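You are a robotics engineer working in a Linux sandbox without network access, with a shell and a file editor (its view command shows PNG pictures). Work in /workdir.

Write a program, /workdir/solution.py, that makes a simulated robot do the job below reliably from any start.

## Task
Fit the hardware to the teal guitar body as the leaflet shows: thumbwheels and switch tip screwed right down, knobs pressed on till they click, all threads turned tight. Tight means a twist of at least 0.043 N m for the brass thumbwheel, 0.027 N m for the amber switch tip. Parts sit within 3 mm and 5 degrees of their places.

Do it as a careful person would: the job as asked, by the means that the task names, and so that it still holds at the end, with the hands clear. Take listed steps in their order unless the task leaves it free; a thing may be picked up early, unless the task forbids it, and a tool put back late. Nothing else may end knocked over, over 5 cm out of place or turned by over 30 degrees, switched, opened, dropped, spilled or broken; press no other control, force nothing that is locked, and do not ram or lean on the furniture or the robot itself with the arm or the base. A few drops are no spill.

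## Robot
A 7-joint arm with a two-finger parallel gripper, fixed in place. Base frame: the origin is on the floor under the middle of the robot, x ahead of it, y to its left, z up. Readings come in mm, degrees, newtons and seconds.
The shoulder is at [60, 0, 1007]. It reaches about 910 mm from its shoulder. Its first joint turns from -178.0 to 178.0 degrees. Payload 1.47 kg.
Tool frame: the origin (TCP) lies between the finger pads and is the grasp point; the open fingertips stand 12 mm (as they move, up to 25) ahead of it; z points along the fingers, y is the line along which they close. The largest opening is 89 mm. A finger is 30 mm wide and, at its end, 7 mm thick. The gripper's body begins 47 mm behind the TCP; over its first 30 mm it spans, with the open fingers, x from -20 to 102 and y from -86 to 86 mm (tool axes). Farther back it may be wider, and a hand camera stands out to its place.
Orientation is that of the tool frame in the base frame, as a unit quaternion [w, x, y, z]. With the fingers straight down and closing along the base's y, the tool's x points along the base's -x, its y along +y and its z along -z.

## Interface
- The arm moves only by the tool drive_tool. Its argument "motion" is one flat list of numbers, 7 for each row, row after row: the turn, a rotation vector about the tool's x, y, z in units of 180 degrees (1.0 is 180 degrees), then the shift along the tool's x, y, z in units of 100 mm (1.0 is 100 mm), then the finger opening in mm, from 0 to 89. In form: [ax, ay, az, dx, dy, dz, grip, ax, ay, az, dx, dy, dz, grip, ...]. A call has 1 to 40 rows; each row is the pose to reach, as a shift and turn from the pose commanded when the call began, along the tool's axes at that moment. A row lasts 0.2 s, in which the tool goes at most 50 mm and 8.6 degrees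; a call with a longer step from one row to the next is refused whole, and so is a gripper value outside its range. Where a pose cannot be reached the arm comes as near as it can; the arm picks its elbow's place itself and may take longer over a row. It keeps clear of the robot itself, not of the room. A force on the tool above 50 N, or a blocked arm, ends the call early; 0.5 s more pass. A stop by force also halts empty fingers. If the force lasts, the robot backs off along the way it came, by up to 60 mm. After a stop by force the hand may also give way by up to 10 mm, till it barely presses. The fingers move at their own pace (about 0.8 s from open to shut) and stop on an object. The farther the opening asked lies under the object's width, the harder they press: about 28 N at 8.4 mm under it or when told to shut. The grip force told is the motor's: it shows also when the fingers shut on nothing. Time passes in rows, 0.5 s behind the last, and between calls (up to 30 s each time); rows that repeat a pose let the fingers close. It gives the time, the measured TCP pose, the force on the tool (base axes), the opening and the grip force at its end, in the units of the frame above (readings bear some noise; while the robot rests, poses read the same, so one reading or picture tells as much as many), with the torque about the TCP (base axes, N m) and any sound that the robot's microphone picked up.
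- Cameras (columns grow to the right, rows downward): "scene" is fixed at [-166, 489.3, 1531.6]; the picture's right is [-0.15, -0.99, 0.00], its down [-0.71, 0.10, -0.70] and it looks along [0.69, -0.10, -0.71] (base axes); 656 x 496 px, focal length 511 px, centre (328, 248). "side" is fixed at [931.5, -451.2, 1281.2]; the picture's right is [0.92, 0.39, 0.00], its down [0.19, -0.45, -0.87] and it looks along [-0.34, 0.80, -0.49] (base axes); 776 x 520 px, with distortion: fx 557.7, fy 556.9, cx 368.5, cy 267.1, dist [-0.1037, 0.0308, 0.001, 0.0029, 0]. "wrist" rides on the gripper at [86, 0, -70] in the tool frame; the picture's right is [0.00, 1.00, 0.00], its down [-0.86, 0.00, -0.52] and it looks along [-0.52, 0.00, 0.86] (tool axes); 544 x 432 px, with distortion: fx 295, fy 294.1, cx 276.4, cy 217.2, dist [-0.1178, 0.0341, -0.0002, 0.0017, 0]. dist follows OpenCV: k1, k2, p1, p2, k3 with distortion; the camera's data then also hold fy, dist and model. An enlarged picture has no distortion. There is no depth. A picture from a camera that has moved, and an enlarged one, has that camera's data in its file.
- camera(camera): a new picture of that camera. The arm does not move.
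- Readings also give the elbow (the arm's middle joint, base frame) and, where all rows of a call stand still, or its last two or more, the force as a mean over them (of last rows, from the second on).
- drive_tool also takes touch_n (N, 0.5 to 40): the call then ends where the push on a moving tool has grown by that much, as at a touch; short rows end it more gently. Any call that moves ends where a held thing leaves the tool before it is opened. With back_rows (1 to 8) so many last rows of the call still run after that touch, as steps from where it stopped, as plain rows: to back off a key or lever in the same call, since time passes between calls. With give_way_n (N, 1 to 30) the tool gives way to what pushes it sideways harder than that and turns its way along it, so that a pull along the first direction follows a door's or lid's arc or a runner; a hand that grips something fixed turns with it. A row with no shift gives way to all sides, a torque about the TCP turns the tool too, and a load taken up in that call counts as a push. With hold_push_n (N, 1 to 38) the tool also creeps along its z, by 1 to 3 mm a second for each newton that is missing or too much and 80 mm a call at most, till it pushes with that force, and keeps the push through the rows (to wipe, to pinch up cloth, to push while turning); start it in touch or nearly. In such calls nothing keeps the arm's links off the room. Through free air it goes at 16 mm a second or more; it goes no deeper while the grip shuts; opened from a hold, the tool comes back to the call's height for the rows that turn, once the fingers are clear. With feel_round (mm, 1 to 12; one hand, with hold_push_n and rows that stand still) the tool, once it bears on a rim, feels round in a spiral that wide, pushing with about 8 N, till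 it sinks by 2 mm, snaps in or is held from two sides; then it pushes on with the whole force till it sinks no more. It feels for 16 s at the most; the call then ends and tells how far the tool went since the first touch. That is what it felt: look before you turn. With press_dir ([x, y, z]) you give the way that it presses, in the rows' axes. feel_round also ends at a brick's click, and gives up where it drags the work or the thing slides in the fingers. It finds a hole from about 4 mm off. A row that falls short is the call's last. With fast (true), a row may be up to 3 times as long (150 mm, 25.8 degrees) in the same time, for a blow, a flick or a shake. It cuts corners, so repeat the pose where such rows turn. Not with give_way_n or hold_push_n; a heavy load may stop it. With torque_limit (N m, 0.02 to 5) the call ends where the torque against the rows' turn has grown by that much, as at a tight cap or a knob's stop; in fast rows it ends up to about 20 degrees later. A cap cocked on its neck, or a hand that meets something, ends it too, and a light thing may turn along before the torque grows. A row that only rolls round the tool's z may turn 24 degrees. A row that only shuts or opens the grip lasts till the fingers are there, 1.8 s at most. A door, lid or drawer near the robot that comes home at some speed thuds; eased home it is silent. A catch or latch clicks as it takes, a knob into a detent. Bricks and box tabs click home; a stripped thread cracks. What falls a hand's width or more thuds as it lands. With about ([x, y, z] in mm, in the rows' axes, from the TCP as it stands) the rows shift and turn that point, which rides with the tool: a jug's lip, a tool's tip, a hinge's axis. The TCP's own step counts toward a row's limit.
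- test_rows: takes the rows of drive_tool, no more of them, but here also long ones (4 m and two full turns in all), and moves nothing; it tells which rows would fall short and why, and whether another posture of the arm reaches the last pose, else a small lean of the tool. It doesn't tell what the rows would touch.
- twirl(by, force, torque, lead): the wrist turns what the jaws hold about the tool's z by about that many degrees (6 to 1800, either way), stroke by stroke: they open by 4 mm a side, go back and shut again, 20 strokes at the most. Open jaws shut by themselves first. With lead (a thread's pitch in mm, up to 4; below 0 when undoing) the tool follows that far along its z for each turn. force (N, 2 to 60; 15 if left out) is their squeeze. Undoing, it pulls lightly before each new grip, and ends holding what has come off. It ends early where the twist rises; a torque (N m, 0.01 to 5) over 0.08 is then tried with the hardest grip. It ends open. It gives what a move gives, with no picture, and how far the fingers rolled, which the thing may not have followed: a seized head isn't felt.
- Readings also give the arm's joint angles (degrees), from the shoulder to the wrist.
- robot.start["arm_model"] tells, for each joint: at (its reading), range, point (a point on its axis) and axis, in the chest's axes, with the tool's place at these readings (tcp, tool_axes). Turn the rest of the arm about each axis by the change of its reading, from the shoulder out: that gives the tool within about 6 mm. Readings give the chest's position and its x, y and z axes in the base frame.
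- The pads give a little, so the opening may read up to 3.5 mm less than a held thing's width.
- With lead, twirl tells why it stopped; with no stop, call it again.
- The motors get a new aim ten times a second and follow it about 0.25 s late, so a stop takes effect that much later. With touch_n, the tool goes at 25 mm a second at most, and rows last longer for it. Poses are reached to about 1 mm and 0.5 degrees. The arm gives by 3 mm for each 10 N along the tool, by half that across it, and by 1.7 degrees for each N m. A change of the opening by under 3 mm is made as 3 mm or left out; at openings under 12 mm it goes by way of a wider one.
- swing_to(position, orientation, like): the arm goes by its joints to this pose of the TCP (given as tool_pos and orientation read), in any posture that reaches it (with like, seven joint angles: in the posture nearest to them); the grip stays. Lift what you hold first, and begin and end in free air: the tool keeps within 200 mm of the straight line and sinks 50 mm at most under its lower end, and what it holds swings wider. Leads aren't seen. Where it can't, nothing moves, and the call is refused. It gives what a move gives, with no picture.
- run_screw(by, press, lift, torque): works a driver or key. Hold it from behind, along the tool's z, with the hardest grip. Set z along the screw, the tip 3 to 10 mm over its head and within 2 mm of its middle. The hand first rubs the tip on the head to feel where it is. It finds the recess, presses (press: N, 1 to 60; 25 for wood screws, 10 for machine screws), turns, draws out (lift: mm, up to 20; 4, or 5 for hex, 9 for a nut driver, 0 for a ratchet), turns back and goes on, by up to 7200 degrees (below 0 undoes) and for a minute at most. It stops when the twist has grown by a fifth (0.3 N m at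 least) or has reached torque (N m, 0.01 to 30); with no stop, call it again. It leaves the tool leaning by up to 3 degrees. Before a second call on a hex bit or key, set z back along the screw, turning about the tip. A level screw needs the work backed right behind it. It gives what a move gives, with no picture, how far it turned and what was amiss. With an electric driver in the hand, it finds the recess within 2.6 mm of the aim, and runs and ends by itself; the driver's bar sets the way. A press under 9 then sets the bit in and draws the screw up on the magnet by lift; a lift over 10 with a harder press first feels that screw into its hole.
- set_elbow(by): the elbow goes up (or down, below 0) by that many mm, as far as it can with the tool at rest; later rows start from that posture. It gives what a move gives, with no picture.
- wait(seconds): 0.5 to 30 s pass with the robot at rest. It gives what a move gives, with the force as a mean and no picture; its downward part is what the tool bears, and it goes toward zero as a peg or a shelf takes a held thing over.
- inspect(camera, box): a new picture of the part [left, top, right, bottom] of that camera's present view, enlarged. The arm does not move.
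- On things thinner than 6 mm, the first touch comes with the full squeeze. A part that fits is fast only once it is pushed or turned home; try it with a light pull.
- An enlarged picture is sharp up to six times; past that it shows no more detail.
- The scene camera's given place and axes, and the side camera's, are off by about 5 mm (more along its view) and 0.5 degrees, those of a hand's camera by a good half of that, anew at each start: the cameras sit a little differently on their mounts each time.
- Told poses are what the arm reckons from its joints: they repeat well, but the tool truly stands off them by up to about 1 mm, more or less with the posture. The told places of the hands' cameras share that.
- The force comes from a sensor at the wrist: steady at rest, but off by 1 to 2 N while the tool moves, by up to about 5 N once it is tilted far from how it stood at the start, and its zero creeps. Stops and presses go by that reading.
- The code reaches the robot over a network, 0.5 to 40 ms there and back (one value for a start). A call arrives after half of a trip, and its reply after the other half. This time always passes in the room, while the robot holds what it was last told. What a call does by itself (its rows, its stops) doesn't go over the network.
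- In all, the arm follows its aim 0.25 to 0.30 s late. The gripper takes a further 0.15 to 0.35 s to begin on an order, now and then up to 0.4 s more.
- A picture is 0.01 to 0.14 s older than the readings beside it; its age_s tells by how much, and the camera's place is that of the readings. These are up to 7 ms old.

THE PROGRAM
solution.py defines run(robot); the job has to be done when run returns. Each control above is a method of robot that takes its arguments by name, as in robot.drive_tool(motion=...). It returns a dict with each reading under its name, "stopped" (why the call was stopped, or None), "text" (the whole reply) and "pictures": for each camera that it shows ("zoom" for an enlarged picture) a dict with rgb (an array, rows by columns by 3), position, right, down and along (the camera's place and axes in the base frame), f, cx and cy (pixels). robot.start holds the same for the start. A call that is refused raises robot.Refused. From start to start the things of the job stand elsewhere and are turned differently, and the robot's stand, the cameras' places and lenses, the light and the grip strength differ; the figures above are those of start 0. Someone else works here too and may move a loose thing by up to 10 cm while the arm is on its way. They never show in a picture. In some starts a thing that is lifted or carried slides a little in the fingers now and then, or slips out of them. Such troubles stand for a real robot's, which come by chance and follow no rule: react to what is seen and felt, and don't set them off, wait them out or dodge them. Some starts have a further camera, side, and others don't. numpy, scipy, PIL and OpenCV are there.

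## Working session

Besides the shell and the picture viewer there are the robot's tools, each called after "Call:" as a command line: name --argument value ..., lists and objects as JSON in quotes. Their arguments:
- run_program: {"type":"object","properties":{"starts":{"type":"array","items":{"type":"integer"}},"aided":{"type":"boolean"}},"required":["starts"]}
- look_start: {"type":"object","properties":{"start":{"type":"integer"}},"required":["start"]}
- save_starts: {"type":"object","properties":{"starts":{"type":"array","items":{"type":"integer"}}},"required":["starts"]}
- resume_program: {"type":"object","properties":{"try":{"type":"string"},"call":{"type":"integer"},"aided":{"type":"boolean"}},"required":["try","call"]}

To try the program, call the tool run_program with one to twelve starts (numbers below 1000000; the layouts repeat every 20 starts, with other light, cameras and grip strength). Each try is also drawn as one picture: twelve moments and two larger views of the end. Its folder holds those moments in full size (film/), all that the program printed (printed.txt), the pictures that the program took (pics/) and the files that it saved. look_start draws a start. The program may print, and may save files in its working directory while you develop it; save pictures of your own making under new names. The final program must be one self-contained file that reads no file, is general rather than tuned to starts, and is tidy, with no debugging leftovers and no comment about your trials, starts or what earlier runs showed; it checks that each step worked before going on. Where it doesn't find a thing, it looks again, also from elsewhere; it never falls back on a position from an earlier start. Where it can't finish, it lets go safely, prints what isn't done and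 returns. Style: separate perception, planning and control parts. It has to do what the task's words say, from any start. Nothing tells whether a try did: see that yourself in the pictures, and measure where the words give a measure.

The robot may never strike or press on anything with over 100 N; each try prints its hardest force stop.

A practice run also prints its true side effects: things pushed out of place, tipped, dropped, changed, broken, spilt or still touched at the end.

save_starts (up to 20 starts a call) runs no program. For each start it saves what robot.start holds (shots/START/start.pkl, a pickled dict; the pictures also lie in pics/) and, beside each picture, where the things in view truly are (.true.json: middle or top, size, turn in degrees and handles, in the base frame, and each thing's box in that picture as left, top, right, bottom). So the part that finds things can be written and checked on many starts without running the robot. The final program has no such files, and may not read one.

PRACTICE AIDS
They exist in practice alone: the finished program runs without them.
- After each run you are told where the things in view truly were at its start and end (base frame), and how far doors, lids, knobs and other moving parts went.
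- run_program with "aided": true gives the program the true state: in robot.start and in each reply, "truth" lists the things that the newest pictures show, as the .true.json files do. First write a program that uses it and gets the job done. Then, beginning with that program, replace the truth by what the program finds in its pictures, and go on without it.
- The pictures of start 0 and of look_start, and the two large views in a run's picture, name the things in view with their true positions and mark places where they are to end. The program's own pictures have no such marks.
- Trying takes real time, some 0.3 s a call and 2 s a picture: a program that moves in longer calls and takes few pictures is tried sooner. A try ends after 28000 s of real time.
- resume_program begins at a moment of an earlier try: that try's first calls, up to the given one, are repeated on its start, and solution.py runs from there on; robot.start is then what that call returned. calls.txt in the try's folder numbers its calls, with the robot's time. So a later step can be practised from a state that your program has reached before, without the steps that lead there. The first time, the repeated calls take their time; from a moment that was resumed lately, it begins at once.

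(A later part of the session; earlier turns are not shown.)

```bash
cd /workdir; sed -n 330,527p src/a_geometry.py
```

```text
@dataclass(frozen=True, eq=False)
class Kind:
    """A kind of part. Its frame lies in the middle of its underside, with y along its length."""
    name: str
    colour: str
    shape: Shape
    holds: tuple
    entry: float            # how high over the guitar's top it meets its posts or its rim,
    rest: float             # how high it comes to rest when it is put on,
    home: float             # and how high it ends
    round: bool = False
    rack: tuple = ()        # the peg or the rails on which it may be laid out
    twist: float = 0.0      # the twist in N m at which its thread is tight
    clicks: bool = False
    reversible: bool = False    # it is the same either way up
    chamfer: float = 0.0    # where its faces differ only by a chamfer round the hole's lower end: its radius

    @property
    def spins(self):
        """The turns about its z axis that leave the part as it is."""
        return [turn(z=angle) for angle in range(0, 360, 15 if self.round else 180)]

    @property
    def rack_height(self):
        return -self.rack[0][:, 2].min()

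    @property
    def rolls(self):
        return self.round and self.shape.high[2] > self.shape.high[0]

    @property
    def tumbles(self):
        """Whether it is a block that can rest on any of its six faces."""
        return bool(not self.round and self.shape.high[2] > 10)

    @property
    def rollovers(self):
        """The angles about its y axis by which it may lie otherwise than its outline suggests."""
        return (90, 180, 270) if self.tumbles else (180,) if self.clicks else ()

    @cached_property
    def lays(self):
        """Its poses on the level 0: upright, upside down, on either side and on either end."""
        poses = [pose @ shift(*-self.shape.middle) for pose in LAY_TURNS]
        return [raised(pose, -apply(pose, self.shape.bounds())[:, 2].min()) for pose in poses]

    @property
    def least_score(self):
        """How much of its outline has to show; less where its colour gives it away."""
        return 0.4 if self.colour == 'black' else 0.52

    def is_lying(self, pose):
        return self.round and abs(tilt(pose) - 90) < 45

    def lay(self, pose):
        """The number of the lay that is nearest to the pose."""
        if self.tumbles:
            return int(np.argmax([pose[2, :3] @ lay[2, :3] for lay in self.lays]))
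        return ENDS[0] if self.is_lying(pose) else UPSIDE_DOWN if tilt(pose) > 90 else UPRIGHT

    def rolled(self, pose, angle):
        """The pose after the part has been turned on the spot about its y axis."""
        return pose @ shift(*self.shape.middle) @ turn(y=angle) @ shift(*-self.shape.middle)


def pickup_kind(name, colour):
    holds = Hold(38, 66, (2, 24)), Hold(70, 34, (2, 24), lengthwise=True, cost=0.6)
    return Kind(name, colour, pickup_shape(), holds, entry=0, rest=-12, home=-12)


BLACK_PICKUP = pickup_kind('black pickup', 'black')
GOLD_PICKUP = pickup_kind('gold pickup', 'gold')
RING = Kind('pickup ring', 'grey', ring_shape(),
            (Hold(47, 92, (0, 7.4)), Hold(10.2, 24, (0, 7.4), True, offset=40.85, cost=2.0)),
            entry=14.5, rest=0, home=0)
SADDLES = box_corners((0,), 10.4 * (np.arange(6) - 2.5), (12.45,))
BRIDGE = Kind('bridge', 'grey',
              bar_shape(6.9, 43.9, 10.7, (-37, 37), 2.8,
                        SADDLES[:, None] + box_corners((-2, 2), (-3.8, 3.8), (-1.75, 1.75))),
              (Hold(14, 88, (0, 10.7)),), entry=24, rest=9, home=9)
TAILPIECE = Kind('tailpiece', 'grey', bar_shape(8.9, 50.9, 12.9, (-41, 41), 4.3),
                 (Hold(18, 102, (0, 12.9)),), entry=21, rest=3, home=3, reversible=True)
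PLATE = Kind('control plate', 'grey', bar_shape(16, 70, 3, (-50, 0, 50), 5.25),
             (Hold(32, 140, (0, 3)),), entry=18, rest=0, home=0,
             rack=tuple(box_corners((-23, 23), (y - 4, y + 4), (-8, 0)) for y in (-27, 27)))
WHEEL = Kind('thumbwheel', 'gold',
             Shape([circle_points(radius, z) for radius in (10, 2.2) for z in (0, 5)],
                   [turned_points([(10, 0), (10, 5)])], spacing=1.0),
             (Hold(20, 2, (0, 5)),), entry=24, rest=7, home=4, round=True, twist=0.043, chamfer=2.6,
             rack=(turned_points([(4, -7), (2, 5)]),))
TIP = Kind('switch tip', 'amber',
           Shape([circle_points(2.9, 0)],
                 [turned_points([(6.2, 0), (6.2, 14.9), (4.8, 17), (3.1, 18.4), (0.1, 19)])], spacing=0.7),
           (Hold(12.4, 2, (0, 14)),), entry=18, rest=10.5, home=8, round=True, twist=0.027)
KNOB = Kind('knob', 'black',
            Shape([circle_points(r, z) for r, z in ((9.45, 15.7), (9.45, 0), (4.25, 0), (3.3, 0))],
                  [turned_points([(9.8, 0), (9.85, 7.5), (9.45, 15.7), (7.6, 17), (5, 18), (0.1, 19.1)])],
                  spacing=1.0),
            (Hold(19.8, 2, (0, 14)),), entry=17, rest=5.5, home=3.5, round=True, clicks=True)
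UNFASTENED = RING, BLACK_PICKUP, GOLD_PICKUP, BRIDGE, TAILPIECE
KINDS = PLATE, *UNFASTENED, WHEEL, KNOB, TIP


@dataclass(frozen=True)
class Step:
    """A step of the leaflet: a part, and its place in the guitar's frame."""
    kind: Kind
    place: tuple
    yaw: float = 0.0
    around: 'Step' = None   # the part that this one goes round

    def seat(self, height):
        return shift(*self.place, height) @ turn(z=self.yaw)


PICKUP_STEPS = Step(BLACK_PICKUP, CAVITIES[0]), Step(GOLD_PICKUP, CAVITIES[1])
STEPS = [*(Step(WHEEL, post) for post in BRIDGE_POSTS), *PICKUP_STEPS,
         *(Step(RING, step.place, around=step) for step in PICKUP_STEPS),
         Step(BRIDGE, (BRIDGE_POSTS[0][0], 0)), Step(TAILPIECE, (TAIL_STUDS[0][0], 0)),
         Step(PLATE, POT_SHAFTS[0], 90), Step(TIP, SWITCH_POST),
         *(Step(KNOB, shaft) for shaft in POT_SHAFTS)]


def fingertip_reach(opening):
    """How far the fingertips stand ahead of the TCP; they swing on 55 mm links."""
    return float(np.sqrt(55 ** 2 - (opening / 2 - 9) ** 2) - 30)


HAND_BODY = [((-38, 38), (-52, 52), (-300, -47)), ((60, 104), (-22, 22), (-100, -55))]


def finger_blocks(opening):
    """The fingers as boxes in the tool frame: pads, backs and links."""
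    tip, half = fingertip_reach(opening), opening / 2
    return [block for s in (-1, 1) for block in (
        ((-15, 15), (s * half, s * (half + 7)), (tip - 42, tip)),
        ((-8, 8), (s * half, s * (half + 13)), (tip - 42, tip - 7)),
        ((-15, 15), (s * half, s * (half + 42)), (-90, tip - 40)))]


@lru_cache(maxsize=None)
def fingers_shape(opening):
    return Shape(solids=[box_corners(*block) for block in finger_blocks(opening)])


@lru_cache(maxsize=None)
def hand_points(opening):
    """Points all over the hand, closest together at the fingertips."""
    blocks = zip(finger_blocks(opening) + HAND_BODY, (4, 4, 12) * 2 + (20, 12))
    return np.vstack([surface_points(block, spacing) for block, spacing in blocks])


def fingertip_soles(opening):
    """The end faces of the two fingers, a little proud."""
    end, half = fingertip_reach(opening) - 0.5, opening / 2
    return [box_corners((-15, 15), (s * (half + 1), s * (half + 7)), (end,)) for s in (-1, 1)]


def fingertips_shape(opening):
    """The ends of the fingers' plates and pads; they serve to calibrate the hand's camera."""
    def slab(half_x, ys, end):
        arc = [(half_x - 3 + 3 * np.cos(a), end - 3 + 3 * np.sin(a))
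               for a in np.radians([0, 30, 60, 90])]
        return [(s * x, y, z) for x, z in arc + [(half_x, end - 17)] for y in ys for s in (-1, 1)]

    tip, half = fingertip_reach(opening), opening / 2
    finger = np.array(slab(15.2, (half + 2.1, half + 7.05), tip)
                      + slab(14.35, (half, half + 2.1), tip - 1.1))
    return Shape(rounded=[finger, finger * (1, -1, 1)], spacing=0.5)


class Relief:
    """How high things stand on the table, on a millimetre grid."""
    CORNER, SIZE = np.array([-500, -1000]), (2000, 1700)

    def __init__(self, table):
        self.heights = np.full(self.SIZE, table, np.float32)
        self.grown = {0: self.heights}

    def paint(self, outline, height):
        cv2.fillPoly(self.heights, [np.int32(np.round(outline[:, :2] - self.CORNER))], float(height))

    def add(self, solids):
        """Stands convex things on it, each given by its points."""
        for points in sorted(solids, key=lambda points: points[:, 2].max()):
            self.paint(cv2.convexHull(np.float32(points[:, :2]))[:, 0], points[:, 2].max())

    def under(self, points, margin=0):
        """The greatest height within the margin of each point."""
        if margin not in self.grown:
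            disc = cv2.getStructuringElement(cv2.MORPH_ELLIPSE, (2 * margin + 1,) * 2)
            self.grown[margin] = cv2.dilate(self.heights, disc)
        columns, rows = np.int32(np.round(points[:, :2] - self.CORNER)).T
        return self.grown[margin][rows.clip(0, self.SIZE[0] - 1), columns.clip(0, self.SIZE[1] - 1)]

    def clearance(self, points, margin):
        return float((points[:, 2] - self.under(points, margin)).min())
```

```bash
cd /workdir; dev/L 053_start70 405 470 230
```

```text
[406] drive 4r g44.0 t766.0 p[91.1,458.3,828.6] F[0.2,0.3,-0.1] T-0.02 w43.5/0.1
[407] drive 14r g44.0 touch_n=4 t769.4 p[90.8,457.9,778.6] F[0.1,0.1,-0.2] T-0.02 w43.5/0.0
  T 408 plate 90,459,758 y-45 t0
[408] drive 3r g26.0 t771.7 p[90.7,457.9,778.7] F[0.2,0.2,-0.1] T-0.02 w32.0/17.1
  T 409 plate 90,459,764 y-45 t0
[409] drive 4r g26.0 t773.1 p[90.5,458.0,785.5] F[-0.4,0.0,-0.3] T-0.02 w32.0/16.8
  T 410 plate 91,460,773 y-45 t0
[410] drive 5r g26.0 t774.7 p[90.9,458.7,794.7] F[0.0,0.3,-0.1] T-0.03 w32.0/17.0
INJECT control plate 7 10
  T 411 plate 260,310,784 y-46 t0
[411] drive 10r g46.0 t777.3 p[258.7,274.9,836.7] F[-0.2,0.0,-0.2] T-0.02 w45.6/0.0
!!! Trying again: (injected) slipped. @ 411

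===== control plate (-80, -105)
[412] drive 3r g46.0 t778.5 p[258.5,275.3,836.7] F[-0.1,0.1,-0.1] T-0.02 w45.6/0.2
[413] drive 5r g46.0 t780.1 p[259.4,275.5,887.2] F[-0.3,0.4,-0.4] T-0.02 w45.6/0.1
[414] drive 10r g89.0 t783.4 p[251.7,259.6,855.4] F[0.3,0.4,-0.1] T0.01 w88.7/0.1
track [ 0.51 -0.18 -0.02 -0. -0. 0.1 ] 0.70
check [ 0.34 0.02 -1.48 -0. 0.15 -0.01] 0.06
[416] drive 6r g89.0 t785.6 p[259.5,268.5,922.9] F[-0.1,0.4,0.2] T-0.02 w88.7/0.1
round [258.7 274.9 760.35] knob(-372.0,-38.0,-24.7 t0 s0.88) knob(-316.9,-38.2,-24.7 t0 s0.95) tip(-262.0,-38.3,-24.8 t0 s0.86) plate(-92.0,-80.8,1.4 t0 s1.00)
[418] drive 4r g89.0 t788.3 p[259.9,295.1,905.3] F[-0.1,0.6,0.4] T-0.02 w88.7/0.1
lays [(0, 0.99, 191)]
examine plate(-92.0,-80.8,1.4 t0 s1.00) plate(-91.7,-80.6,1.3 t0 s0.99)
plan w32 f0.5 c6.5 o37/44 p0/0 r-82/-85 at [283.59 284.11 806.19]
[421] drive 10r g37.0 t792.2 p[283.9,285.7,856.6] F[-0.2,0.3,0.1] T-0.03 w37.1/0.0
lays [(0, np.float64(1.0), 145)]
measured plate(-90.7,-80.2,1.1 t0 s1.00)
plan w32 f1.0 c7.6 o37/44 p-0/0 r-83/-85 at [284.61 283.65 806.52]
[423] drive 4r g37.0 t794.0 p[284.9,284.2,856.7] F[-0.2,0.5,-0.1] T-0.03 w37.1/0.0
[424] drive 14r g37.0 touch_n=4 t797.4 p[284.7,284.0,806.5] F[-0.1,0.1,0.4] T-0.02 w37.1/0.1
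[425] drive 7r g37.0 touch_n=3 t798.6 p[284.8,284.1,806.2] F[-0.5,0.1,0.3] T-0.02 w37.1/0.2 ['stopped in row 3: touch']
[426] drive 3r g37.0 t799.8 p[285.0,284.2,807.3] F[-0.1,0.2,-0.2] T-0.02 w37.1/0.0
[427] drive 3r g26.0 t801.3 p[285.5,284.6,810.0] F[0.1,0.1,0.7] T-0.02 w23.5/0.4 ['stopped in row 2: the held thing left the tool']
[428] wait t802.3 p[285.4,284.6,809.9] F[-0.2,0.4,-0.5] T-0.03 w26.9/0.0
!!! Trying again: the fingers did not close on the part as they should. @ 428

===== control plate (-80, -105)
[429] drive 3r g37.0 t803.9 p[285.4,284.6,809.9] F[-0.1,0.3,-0.5] T-0.03 w36.7/0.1
[430] drive 5r g37.0 t805.5 p[285.7,285.6,859.7] F[0.0,0.4,-0.1] T-0.02 w36.7/0.0
[431] drive 19r g89.0 t810.9 p[239.9,279.2,858.2] F[0.1,0.1,0.0] T-0.02 w88.7/0.1
track [-1.05 0.5 0.01 -0. 0. -0.02] 0.81
check [ 0.06 0.11 -2.94 0.78 -0. 0.37] 0.08
[433] drive 8r g89.0 t814.5 p[224.9,266.6,909.8] F[-0.2,0.3,-0.1] T-0.06 w88.7/0.0
round [285.4 284.6 760.33] knob(-370.9,-38.6,-24.7 t0 s0.88) knob(-315.9,-38.8,-24.8 t0 s0.95) tip(-261.0,-38.8,-24.8 t0 s0.86) plate(-91.4,-80.2,1.3 t0 s0.94)
[435] drive 4r g89.0 t817.6 p[207.2,288.6,892.7] F[0.3,0.0,-0.1] T-0.01 w88.7/0.0
lays [(0, 0.96, 179)]
examine plate(-91.4,-80.2,1.3 t0 s0.94) plate(-91.2,-80.2,1.2 t0 s0.96)
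plan w32 f0.5 c6.5 o37/44 p0/0 r-82/-85 at [283.58 284.95 806.14]
[438] drive 19r g37.0 t823.2 p[284.2,285.2,856.3] F[0.2,0.5,0.0] T-0.03 w36.4/0.1
lays [(0, np.float64(0.99), 144)]
measured plate(-89.5,-80.8,1.4 t0 s0.99)
plan w32 f0.5 c6.5 o37/44 p-0/0 r-82/-85 at [284.48 283.34 806.27]
[440] set_e by=300 t825.3 p[283.7,285.3,855.9] F[-0.5,0.3,0.0] T-0.02 w36.4/0.1 ['out of reach, approached as far as the arm can: row 1']
[441] drive 4r g37.0 t826.8 p[284.4,283.1,855.8] F[0.2,0.0,-0.1] T-0.03 w36.4/0.0
[442] drive 14r g37.0 touch_n=4 t830.3 p[284.4,283.3,806.4] F[0.0,0.3,0.3] T-0.02 w36.4/0.7 ['stopped in row 14: touch']
[443] drive 2r g37.0 t831.3 p[284.5,283.2,807.4] F[-0.2,0.2,-0.2] T-0.02 w36.4/0.1
[444] drive 7r g37.0 touch_n=3 t832.8 p[284.7,283.3,806.4] F[-0.2,0.2,0.6] T-0.02 w36.4/0.1 ['stopped in row 4: touch']
[445] drive 3r g37.0 t834.0 p[284.6,283.3,807.3] F[-0.1,0.3,0.0] T-0.03 w36.4/0.0
  T 446 plate 262,313,784 y-46 t0
[446] drive 3r g26.0 t835.6 p[285.3,284.1,809.5] F[0.2,-0.2,4.1] T-0.04 w25.5/0.1
[447] wait t836.6 p[285.3,284.1,809.5] F[0.2,-0.2,4.3] T-0.02 w25.5/0.0
!!! Trying again: the fingers did not close on the part as they should. @ 447

===== control plate (-80, -105)
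[448] drive 3r g37.0 t838.6 p[285.2,284.0,809.6] F[0.1,0.3,-0.3] T-0.03 w36.4/0.1
[449] drive 5r g37.0 t840.2 p[284.5,283.0,857.2] F[0.0,0.2,-0.2] T-0.03 w36.4/0.0
[450] drive 14r g89.0 t844.3 p[243.8,274.7,858.2] F[0.5,0.4,-0.2] T-0.01 w88.7/0.2
track [ 0.7 -0.31 -0.02 0. -0. -0.03] 0.71
check [-0.91 -0.06 9.41 -1.08 -0.23 -0.41] 0.15
[452] drive 6r g89.0 t846.6 p[297.8,299.2,921.9] F[-0.2,0.6,-0.5] T-0.04 w88.7/0.1
round [285.3 284.1 760.34] knob(-371.6,-38.5,-24.7 t0 s0.88) knob(-316.6,-38.7,-24.7 t0 s0.95) tip(-261.6,-38.7,-24.8 t0 s0.86) plate(-92.6,-76.7,1.4 t0 s0.84)
[454] drive 5r g89.0 t851.0 p[264.0,317.4,906.9] F[0.1,0.5,0.1] T-0.03 w88.7/0.1
lays [(0, 0.83, 129)]
examine plate(-92.6,-76.7,1.4 t0 s0.84) plate(-92.5,-76.7,1.3 t0 s0.83)
!!! Trying again: the fingers cannot get at the control plate. @ 456

===== control plate (-80, -105)
[457] drive 3r g37.0 t853.7 p[264.1,317.4,907.0] F[0.2,0.3,0.0] T-0.02 w36.4/0.0
[458] drive 5r g37.0 t855.3 p[263.8,316.7,956.8] F[0.4,0.2,-0.5] T-0.03 w36.4/0.1
[459] drive 9r g89.0 t858.8 p[250.0,285.1,859.0] F[-0.2,0.1,0.0] T-0.02 w88.7/0.0
track [ 0.95 -0.45 -0.01 -0. -0. -0.08] 0.76
check [-0.79 -0.13 9.04 -0.95 -0.9 -0.41] 0.16
[461] drive 7r g89.0 t861.2 p[262.1,365.3,915.1] F[-0.3,0.3,-0.4] T-0.03 w88.7/0.0
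round [264. 317.4 760.33] knob(-372.5,-38.5,-24.7 t0 s0.88) knob(-317.5,-38.7,-24.7 t0 s0.95) tip(-262.5,-38.6,-24.7 t0 s0.86) plate(-93.4,-76.4,1.3 t0 s0.83)
[463] drive 4r g89.0 t862.8 p[260.3,340.0,904.0] F[0.0,0.4,0.0] T-0.02 w88.7/0.0
lays [(0, 0.84, 138)]
examine plate(-93.4,-76.4,1.3 t0 s0.83) plate(-92.3,-77.0,1.4 t0 s0.84)
!!! Trying again: the fingers cannot get at the control plate. @ 465

===== control plate (-80, -105)
[466] drive 3r g37.0 t865.4 p[260.2,340.1,904.0] F[-0.2,0.6,-0.1] T-0.03 w36.7/0.0
[467] drive 5r g37.0 t867.0 p[260.1,339.9,953.9] F[0.2,0.3,0.0] T-0.02 w36.7/0.1
[468] drive 12r g89.0 t870.8 p[251.8,282.8,858.9] F[0.2,0.2,-0.4] T-0.02 w88.4/0.1
track [-1.33 0.71 0.01 0. -0. 0.05] 0.83
check [-0.52 -0.11 8.1 0.1 -0.13 0.04] 0.11
[470] drive 7r g89.0 t873.3 p[303.7,359.1,915.8] F[-0.2,0.3,-0.2] T-0.03 w88.4/0.1
round [260.3 340. 760.31] knob(-371.2,-38.9,-24.7 t0 s0.88) knob(-316.2,-39.1,-24.7 t0 s0.95) tip(-261.2,-39.0,-24.8 t0 s0.86) plate(-91.0,-77.6,1.4 t0 s0.84)
```

```bash
cd /workdir; grep -n "Trying\|Stopped\|Not done\|INJECT" runs/053_start63/log.txt | cut -c1-160 | tail -16; echo; grep -n "Trying\|Stopped\|Not done\|INJECT" runs/053_start85/log.txt | cut -c1-160 | tail -16; cat dev/r.py dev/cases.txt dev/cap.py
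```

```text
224:INJECT thumbwheel 6 9
227:!!! Trying again: (injected) slipped. @ 101
377:INJECT black pickup 1 4
380:!!! Trying again: (injected) slipped. @ 168
472:INJECT gold pickup 7 10
475:!!! Trying again: (injected) slipped. @ 208
637:!!! Trying again: the fingers cannot get at the gold pickup. @ 227
729:!!! Trying again: the gold pickup is no longer where it was. @ 238
867:!!! Trying again: the fingers did not close on the part as they should. @ 256
913:!!! Trying again: the gold pickup is no longer where it was. @ 267
1008:!!! Trying again: the arm did not get where it was sent. @ 283
1034:!!! Trying again: the arm did not get where it was sent. @ 294
1060:!!! Trying again: the arm did not get where it was sent. @ 305
1086:!!! Trying again: the arm did not get where it was sent. @ 316
1088:!!! Stopped: the gold pickup could not be fitted. @ 316
1092:!!! Not done: gold pickup, pickup ring, pickup ring, bridge, tailpiece, control plate, switch tip, knob, knob. @ 317

60:INJECT thumbwheel 3 6
63:!!! Trying again: (injected) slipped. @ 29
429:!!! Trying again: the fingers cannot get at the thumbwheel. @ 130
446:!!! Trying again: the fingers cannot get at the thumbwheel. @ 137
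636:!!! Trying again: the thumbwheel is no longer where it was. @ 169
762:!!! Trying again: the thumbwheel is no longer where it was. @ 191
1143:!!! Trying again: the thumbwheel is no longer where it was. @ 266
1439:!!! Trying again: the fingers cannot get at the thumbwheel. @ 316
1527:INJECT thumbwheel 8 11
1530:!!! Trying again: (injected) slipped. @ 343
1679:!!! Trying again: the fingers cannot get at the thumbwheel. @ 355
1703:!!! Trying again: the fingers cannot get at the thumbwheel. @ 365
1705:!!! Stopped: the thumbwheel could not be fitted. @ 365
1709:!!! Not done: thumbwheel, black pickup, gold pickup, pickup ring, pickup ring, bridge, tailpiece, control plate, switch tip, knob, knob. @ 366

# ---------------- resume after a drop: dev/cases.txt lists try, call, state, steps
Job.ATTEMPTS=6
def run(robot):
    cases=[]
    for l in open('/workdir/dev/cases.txt'):
        name,call,k,steps=l.split(); t=[float(x.split()[1]) for x in open(f'/workdir/runs/{name}/calls.txt') if x.split()[0]==call][0]
        cases.append((abs(t-robot.start['time']),name,int(k),eval(steps)))
    _,name,k,steps=min(cases); log('CASE',name)
    j=resume(robot,f'/workdir/runs/{name}/state{k}.pkl',[]); arm=j.arm; SPY[0].n=0
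    arm.aim=arm.pose; arm.grip=j.hand.clear=min(89,arm.opening)
    b=j.bench; gone=min((t for t in b.loose if t.kind is STEPS[steps[0]].kind),key=lambda t:-t.score,default=None)
    if gone and name not in('024_start54','024_start61','046_start97'): b.loose.remove(gone); b.obstacles+=b.rack_of(gone)
    try:
        j.recover(STEPS[steps[0]])
        for s in steps: j.do(STEPS[s])
        j.withdraw()
    except Exception: print(traceback.format_exc())
024_start59 95 1 [1]
024_start54 91 1 [1]
024_start56 29 0 [0,1]
024_start55 52 0 [0,1]
024_start61 594 11 [11]
031_start73 254 7 [7]
037_start102 244 10 [10]
037_start104 149 10 [10]
041_start93 190 4 [4,5]
041_start93 259 5 [4,5]
046_start97 201 4 [4,5,6]
049_start124 341 8 [8]

Job.ATTEMPTS=9
class TimeUp(BaseException): pass
_T0=time.time(); _read=Arm.read
def _capped(self,reply):
    if time.time()-_T0>3600 or time.process_time()>2500: raise TimeUp
    return _read(self,reply)
Arm.read=_capped
_run2=run
def run(robot):
    try: _run2(robot)
    except TimeUp: print('TIME UP')
```

```bash
cd /workdir; dev/L 053_start63 206 296 200 -q | grep -v '^lays\|^track\|^check\|^$\|^seek\|^cand' | cut -c1-200 | awk '{ if ($1=="round") print $1,$2,$3,$4,"...",$(NF-5),$(NF-4),$(NF-3),$(NF-2),$(NF-1),$NF; else print }' | head -120
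```

```text
  T 206 pickup 783,52,767 y-18 t0
  T 207 pickup 782,53,776 y-18 t0
INJECT gold pickup 7 10
  T 208 pickup 588,149,778 y28 t51
!!! Trying again: (injected) slipped. @ 208
===== gold pickup (85, 0)
round [511.1 185.1 760.52] ... t0 s0.75) knob(-376.9,-54.3,-24.4 t0 s0.89) knob
examine pickug(140.7,9.8,25.8 t174 s0.69) None
examine pickug(140.7,9.8,25.8 t174 s0.69) None
[220] set_e by=300 t454.1 p[467.9,187.6,913.4] F[-0.2,-1.2,0.1] T0.11 w88.4/0.1 ['out of reach, approached as far as the arm can: row 1']
round [481.18 203.77 760.53] ... t0 s0.75) knob(-376.9,-54.3,-24.4 t0 s0.89) kn
examine pickug(79.3,0.5,7.5 t88 s0.65) pickug(85.1,0.3,-5.8 t176 s0.81)
plan STAGED w38 f5.3 c3.3 o50/50 p-3/-0 r-18/-0 at [480.06 207.88 807.6 ]
measured pickug(84.7,-0.6,-12.2 t178 s0.65)
!!! Trying again: the fingers cannot get at the gold pickup. @ 227
===== gold pickup (85, 0)
round [481.1 206.7 760.53] ... t0 s0.75) knob(-377.7,-54.2,-24.4 t0 s0.89) knob
examine pickug(77.0,3.2,12.9 t92 s0.68) pickug(76.0,4.4,33.5 t93 s0.68)
plan STAGED w26 f13.2 c2.7 o38/38 p-34/60 r-17/-110 at [478.18 219.92 821.81]
measured None
!!! Trying again: the gold pickup is no longer where it was. @ 238
===== gold pickup (85, 0)
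round [476.9 222.1 760.53] ... t0 s0.75) knob(-377.0,-52.9,-24.4 t0 s0.89) knob
round [476.9 222.1 760.53] ... t0 s0.75) knob(-377.0,-52.9,-24.4 t0 s0.89) knob
[247] set_e by=300 t705.3 p[438.8,143.2,893.8] F[1.0,0.9,-1.6] T0.04 w88.9/0.0 ['out of reach, approached as far as the arm can: row 1']
examine pickug(91.7,-1.4,12.8 t89 s0.67) pickug(91.4,2.1,12.5 t94 s0.66)
plan STAGED w26 f13.2 c3.3 o38/38 p20/-60 r-20/32 at [483.27 202.16 815.11]
measured pickug(90.6,17.5,18.6 t90 s0.61)
plan STAGED w26 f13.2 c2.4 o38/38 p-30/60 r-19/-111 at [496.86 218.82 814.73]
!!! Trying again: the fingers did not close on the part as they should. @ 256
===== gold pickup (85, 0)
round [496.3 218.5 760.54] ... t0 s0.75) knob(-377.1,-53.5,-24.4 t0 s0.89) knob
examine pickug(139.6,-15.7,7.3 t97 s0.70) pickug(145.6,-16.7,7.8 t104 s0.61)
plan STAGED w26 f13.2 c3.3 o38/38 p-30/60 r63/101 at [507.29 142.4 819.34]
measured None
!!! Trying again: the gold pickup is no longer where it was. @ 267
===== gold pickup (85, 0)
round [497.7 133.8 760.54] ... t0 s0.75) knob(-377.1,-53.5,-24.4 t0 s0.89) knob
examine pickug(165.5,-10.5,12.4 t82 s0.56) None
examine pickug(35.5,-190.8,-22.4 t33 s0.86) None
examine pickug(35.5,-190.8,-22.4 t33 s0.86) None
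examine pickug(202.3,36.1,-6.7 t129 s0.69) pickug(203.5,35.7,-5.2 t52 s0.87)
plan STAGED w38 f3.1 c2.3 o50/50 p38/0 r-104/4 at [595.43 142.03 784.92]
[283] drive 23r g50.0 t912.4 p[613.2,152.8,833.9] F[1.0,2.5,-2.6] T0.29 w49.9/0.0 ['out of reach, approached as far as the arm can: row 22 (row 22: the arm is stretched; short by 6.0 mm and 2.0 degree
!!! Trying again: the arm did not get where it was sent. @ 283
===== gold pickup (85, 0)
[285] drive 5r g50.0 t914.4 p[613.1,153.7,836.3] F[0.9,3.0,-2.5] T0.34 w49.9/0.0 ['out of reach, approached as far as the arm can: row 1 (row 1: the arm is stretched; short by 10.0 mm and 0.0 degrees)
round [613.2 152.8 760.54] ... t0 s0.75) knob(-377.1,-53.5,-24.4 t0 s0.89) knob
examine pickug(203.5,35.7,-5.2 t52 s0.87) pickug(204.1,35.6,-6.3 t52 s0.81)
plan w38 f12.1 c2.5 o50/50 p38/-0 r-104/-19 at [601.49 137.34 789.47]
[294] drive 18r g50.0 t930.8 p[618.7,149.4,833.5] F[0.6,2.3,-2.7] T0.24 w49.9/0.1 ['out of reach, approached as far as the arm can: row 16 (row 16: the arm is stretched; short by 3.0 mm and 3.0 degree
!!! Trying again: the arm did not get where it was sent. @ 294
===== gold pickup (85, 0)
[296] drive 5r g50.0 t933.3 p[618.7,150.4,835.6] F[0.8,2.3,-2.7] T0.25 w49.9/0.1 ['out of reach, approached as far as the arm can: row 1 (row 1: the arm is stretched; short by 11.0 mm and 0.0 degrees)
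```

```bash
cd /workdir; dev/L 053_start63 276 305 420 | grep '^\[' | cut -c1-420
```

```text
[277] drive 8r g89.0 t899.0 p[310.7,105.7,880.8] F[0.8,-0.4,-0.9] T0.01 w88.9/0.1 q[15,-44,9,171,9,44,-7]
[280] drive 14r g89.0 t903.5 p[607.5,139.4,893.0] F[0.2,-0.3,-0.9] T0.0 w88.9/0.0 q[4,22,12,100,-6,58,37]
[283] drive 23r g50.0 t912.4 p[613.2,152.8,833.9] F[1.0,2.5,-2.6] T0.29 w49.9/0.0 q[-6,80,39,25,0,116,-90] ['out of reach, approached as far as the arm can: row 22 (row 22: the arm is stretched; short by 6.0 mm and 2.0 degrees)']
[284] drive 3r g50.0 t913.6 p[613.2,153.1,833.8] F[0.8,2.5,-3.0] T0.27 w49.9/0.1 q[-6,80,39,25,0,116,-90]
[285] drive 5r g50.0 t914.4 p[613.1,153.7,836.3] F[0.9,3.0,-2.5] T0.34 w49.9/0.0 q[-7,79,39,26,0,115,-90] ['out of reach, approached as far as the arm can: row 1 (row 1: the arm is stretched; short by 10.0 mm and 0.0 degrees)']
[286] drive 3r g89.0 t915.8 p[611.0,153.2,875.4] F[0.8,2.6,-3.0] T0.29 w88.9/0.2 q[-5,78,39,21,2,121,-88]
[287] drive 7r g89.0 t917.9 p[495.5,120.6,1040.7] F[1.2,2.1,-2.6] T0.27 w88.9/0.1 q[-34,34,47,78,15,111,-88]
[288] swing t920.4 p[396.1,250.7,1039.8] F[0.7,-0.3,-0.9] T0.01 w88.9/0.0 q[37,-23,0,132,0,56,0]
[289] drive 11r g89.0 t923.2 p[603.4,148.4,918.4] F[0.3,-0.4,-0.9] T0.02 w88.9/0.0 q[25,9,-10,121,4,30,-3]
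[291] drive 5r g89.0 t925.0 p[569.0,142.4,894.7] F[0.5,-0.3,-0.7] T0.02 w88.9/0.1 q[25,6,-9,130,3,24,-2]
[294] drive 18r g50.0 t930.8 p[618.7,149.4,833.5] F[0.6,2.3,-2.7] T0.24 w49.9/0.1 q[-1,77,8,24,27,117,-96] ['out of reach, approached as far as the arm can: row 16 (row 16: the arm is stretched; short by 3.0 mm and 3.0 degrees)']
[295] drive 3r g50.0 t932.0 p[618.7,149.5,833.8] F[0.7,2.5,-2.6] T0.27 w49.9/0.0 q[-1,78,9,23,27,118,-96]
[296] drive 5r g50.0 t933.3 p[618.7,150.4,835.6] F[0.8,2.3,-2.7] T0.25 w49.9/0.1 q[-2,77,13,25,23,116,-95] ['out of reach, approached as far as the arm can: row 1 (row 1: the arm is stretched; short by 11.0 mm and 0.0 degrees)']
[297] drive 3r g89.0 t934.9 p[616.4,149.9,875.8] F[1.0,2.3,-2.9] T0.26 w88.9/0.1 q[-2,77,16,20,22,121,-92]
[298] drive 7r g89.0 t937.0 p[496.3,117.4,1040.8] F[0.9,2.2,-2.7] T0.26 w88.9/0.0 q[-6,26,6,78,30,116,-100]
[299] swing t939.8 p[396.3,251.2,1039.9] F[0.6,-0.1,-0.9] T0.01 w88.9/0.1 q[37,-23,0,132,0,56,0]
[300] drive 11r g89.0 t942.6 p[613.3,139.6,918.6] F[0.9,0.1,-0.8] T0.03 w88.9/0.0 q[25,13,-15,115,25,40,-56]
[302] drive 5r g89.0 t944.4 p[576.4,132.9,895.0] F[1.1,0.3,-0.9] T0.02 w88.9/0.0 q[26,8,-15,124,26,34,-59]
[305] drive 14r g50.0 t951.5 p[620.5,146.6,835.2] F[0.9,2.1,-3.1] T0.23 w49.9/0.0 q[1,79,-1,20,35,119,-98] ['out of reach, approached as far as the arm can: row 12 (row 12: the arm is stretched; short by 3.0 mm and 3.0 degrees)']
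```

```bash
cd /workdir; dev/L 053_start85 29 366 170 -q | grep '^  T\|^!!!\|^plan\|^examine\|^measured\|INJECT' | cut -c1-130 | head -130
```

```text
  T 29 thumbw 299,377,749 y-6 t87
!!! Trying again: (injected) slipped. @ 29
  T 30 thumbw 299,377,749 y-14 t90
examine thumb(-357.7,-9.1,-24.6 t0 s0.87) thumb(-356.5,-9.2,-24.4 t0 s0.93)
plan w20 f-3.0 c0.8 o32/32 p0/-0 r-1/-7 at [194.58 477.87 776.63]
measured thumb(-357.2,-9.5,-23.9 t0 s0.96)
plan w20 f-3.0 c0.8 o32/32 p-0/-0 r-1/-7 at [193.88 478.21 777.15]
  T 42 thumbw 195,480,764 y-37 t0
  T 43 thumbw 195,479,774 y-37 t0
  T 44 thumbw 433,286,818 y-67 t0
  T 47 thumbw 442,295,812 y-68 t0
  T 48 thumbw 442,296,791 y-68 t0
  T 65 thumbw 442,295,789 y30 t0
examine thumb(-216.6,-178.9,-21.4 t45 s0.80) None
examine thumb(-216.6,-178.9,-21.4 t45 s0.80) None
examine thumb(-446.0,-192.1,-23.4 t54 s0.77) None
examine thumb(-446.0,-192.1,-23.4 t54 s0.77) None
examine thumb(-231.7,-65.1,-36.3 t66 s0.64) None
  T 114 napkin 544,844,758 y0 t0
examine thumb(-244.9,95.9,-35.8 t63 s0.62) None
examine thumb(-277.4,418.1,-33.9 t112 s0.54) None
examine thumb(125.3,10.7,10.1 t88 s0.75) None
examine thumb(125.3,10.7,10.1 t88 s0.75) thumb(127.6,6.9,-6.0 t89 s0.81)
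!!! Trying again: the fingers cannot get at the thumbwheel. @ 130
examine thumb(127.6,6.9,-6.0 t89 s0.81) thumb(127.9,6.4,-6.0 t89 s0.80)
!!! Trying again: the fingers cannot get at the thumbwheel. @ 137
examine thumb(-229.6,71.6,-18.5 t53 s0.83) None
examine thumb(-229.6,71.6,-18.5 t53 s0.83) None
examine thumb(-214.5,-114.8,-19.4 t125 s0.81) None
examine thumb(-214.5,-114.8,-19.4 t125 s0.81) None
examine thumb(129.0,-196.3,-33.9 t43 s0.61) None
examine thumb(127.7,-14.7,-6.1 t92 s0.67) thumb(124.7,-14.6,10.3 t84 s0.71)
plan STAGED w20 f-13.0 c1.4 o32/32 p54/15 r-121/2 at [538.76 123.78 811.82]
measured None
!!! Trying again: the thumbwheel is no longer where it was. @ 169
examine thumb(248.6,-200.3,-38.6 t45 s0.82) None
examine thumb(248.6,-200.3,-38.6 t45 s0.82) None
  T 184 t-shir 1070,297,774 y0 t0
examine thumb(325.1,75.3,-20.6 t105 s0.66) None
examine thumb(325.1,75.3,-20.6 t105 s0.66) thumb(330.9,73.4,-22.3 t108 s0.82)
plan STAGED w20 f3.0 c3.7 o32/32 p-2/-65 r-37/-57 at [729.21 40.04 777.89]
measured None
!!! Trying again: the thumbwheel is no longer where it was. @ 191
examine thumb(330.9,73.4,-22.3 t108 s0.82) None
examine thumb(330.9,73.4,-22.3 t108 s0.82) None
examine thumb(308.8,-147.6,-32.0 t89 s0.64) None
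examine thumb(227.0,-203.8,-36.9 t91 s0.84) None
examine thumb(227.0,-203.8,-36.9 t91 s0.84) None
examine thumb(207.0,-204.4,-32.0 t90 s0.79) None
examine thumb(207.0,-204.4,-32.0 t90 s0.79) None
examine thumb(-79.0,-162.8,1.1 t48 s0.62) None
examine thumb(-263.8,-119.2,-34.7 t89 s0.74) None
examine thumb(-263.8,-119.2,-34.7 t89 s0.74) None
examine thumb(-675.7,113.6,-22.4 t42 s0.86) None
examine thumb(-675.7,113.6,-22.4 t42 s0.86) None
examine thumb(-713.0,-110.8,-33.8 t73 s0.72) None
examine thumb(-713.0,-110.8,-33.8 t73 s0.72) None
examine thumb(125.0,-1.3,10.2 t86 s0.81) thumb(128.2,-2.0,10.1 t89 s0.59)
plan STAGED w20 f-13.0 c1.4 o32/32 p59/15 r-120/2 at [551.45 128.81 810.38]
measured None
!!! Trying again: the thumbwheel is no longer where it was. @ 266
examine thumb(-238.1,21.0,-35.1 t119 s0.85) None
examine thumb(-238.1,21.0,-35.1 t119 s0.85) None
examine thumb(-227.2,-118.0,-35.8 t119 s0.80) None
examine thumb(-227.2,-118.0,-35.8 t119 s0.80) None
examine thumb(-92.8,-158.8,6.7 t50 s0.70) None
examine thumb(-92.8,-158.8,6.7 t50 s0.70) None
examine thumb(-195.1,1.4,12.3 t49 s0.79) None
examine thumb(-195.1,1.4,12.3 t49 s0.79) None
examine thumb(-213.0,-5.3,-32.0 t90 s0.79) thumb(-212.8,-4.5,-32.0 t90 s0.62)
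  T 310 body 475,212,773 y-45 t0 | thumbw 454,284,789 y-68 t0
!!! Trying again: the fingers cannot get at the thumbwheel. @ 316
examine thumb(-239.5,4.4,-17.0 t52 s0.82) None
examine thumb(-239.5,4.4,-17.0 t52 s0.82) None
examine thumb(-228.3,-6.4,-32.0 t90 s0.83) thumb(-228.0,-6.3,-32.0 t90 s0.89)
plan STAGED w20 f-21.1 c7.0 o28/32 p34/-10 r-18/5 at [292.38 375.31 773.26]
measured thumb(-227.5,-5.8,-31.6 t90 s0.91)
plan STAGED w20 f-21.1 c6.8 o28/32 p33/-10 r-18/5 at [293.09 375.33 773.63]
  T 341 thumbw 298,378,756 y-14 t90
  T 342 thumbw 296,379,764 y-14 t90
INJECT thumbwheel 8 11
  T 343 thumbw 445,196,779 y140 t90
!!! Trying again: (injected) slipped. @ 343
examine thumb(0.1,-29.3,6.2 t88 s0.66) thumb(2.4,-32.4,-2.0 t90 s0.86)
!!! Trying again: the fingers cannot get at the thumbwheel. @ 355
examine thumb(2.4,-33.4,-2.0 t90 s0.86) thumb(2.1,-31.5,-2.2 t94 s0.62)
!!! Trying again: the fingers cannot get at the thumbwheel. @ 365
!!! Stopped: the thumbwheel could not be fitted. @ 365
!!! Not done: thumbwheel, black pickup, gold pickup, pickup ring, pickup ring, bridge, tailpiece, control plate, switch tip, knob,
```

```bash
cd /workdir; for d in runs/036_* runs/041_* runs/049_*; do n=$(grep -c slipped $d/printed.txt); m=$(grep -c Trying $d/printed.txt); echo -n "$(basename $d):$n/$m  "; done; echo; cat runs/036_*/printed.txt runs/041_*/printed.txt runs/049_*/printed.txt | sort | uniq -c | sort -rn
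```

```text
036_start74:0/0  036_start75:0/0  036_start76:0/1  036_start77:0/0  036_start78:0/2  036_start79:0/1  036_start80:1/2  036_start81:1/1  036_start82:0/1  036_start83:0/0  036_start84:0/0  036_start85:0/0  041_start86:0/0  041_start87:0/0  041_start88:0/0  041_start89:0/0  041_start90:0/0  041_start91:0/1  041_start92:0/0  041_start93:2/17  041_start94:0/0  041_start95:0/0  041_start96:0/0  041_start97:2/2  049_start114:0/1  049_start115:0/1  049_start116:0/0  049_start117:1/1  049_start118:0/0  049_start119:1/2  049_start120:0/0  049_start121:0/0  049_start122:0/0  049_start123:0/0  049_start124:4/12  049_start125:1/1  
     35 All the hardware is fitted.
     14 Trying again: no pickup ring is to be seen.
     13 Trying again: the part slipped out of the fingers.
     10 Trying again: the fingers did not close on the part as they should.
      2 Trying again: no switch tip is to be seen.
      1 Trying again: the switch tip is no longer where it was.
      1 Trying again: the part is stuck.
      1 Trying again: the knob is not right down.
      1 Trying again: the knob is no longer where it was.
      1 Trying again: the fingers met something beside the bridge.
      1 Trying again: the fingers cannot get at the switch tip.
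      1 Trying again: the black pickup is no longer where it was.
      1 Stopped: the pickup ring could not be fitted.
      1 Not done: pickup ring, bridge, tailpiece, control plate, switch tip, knob, knob.
```

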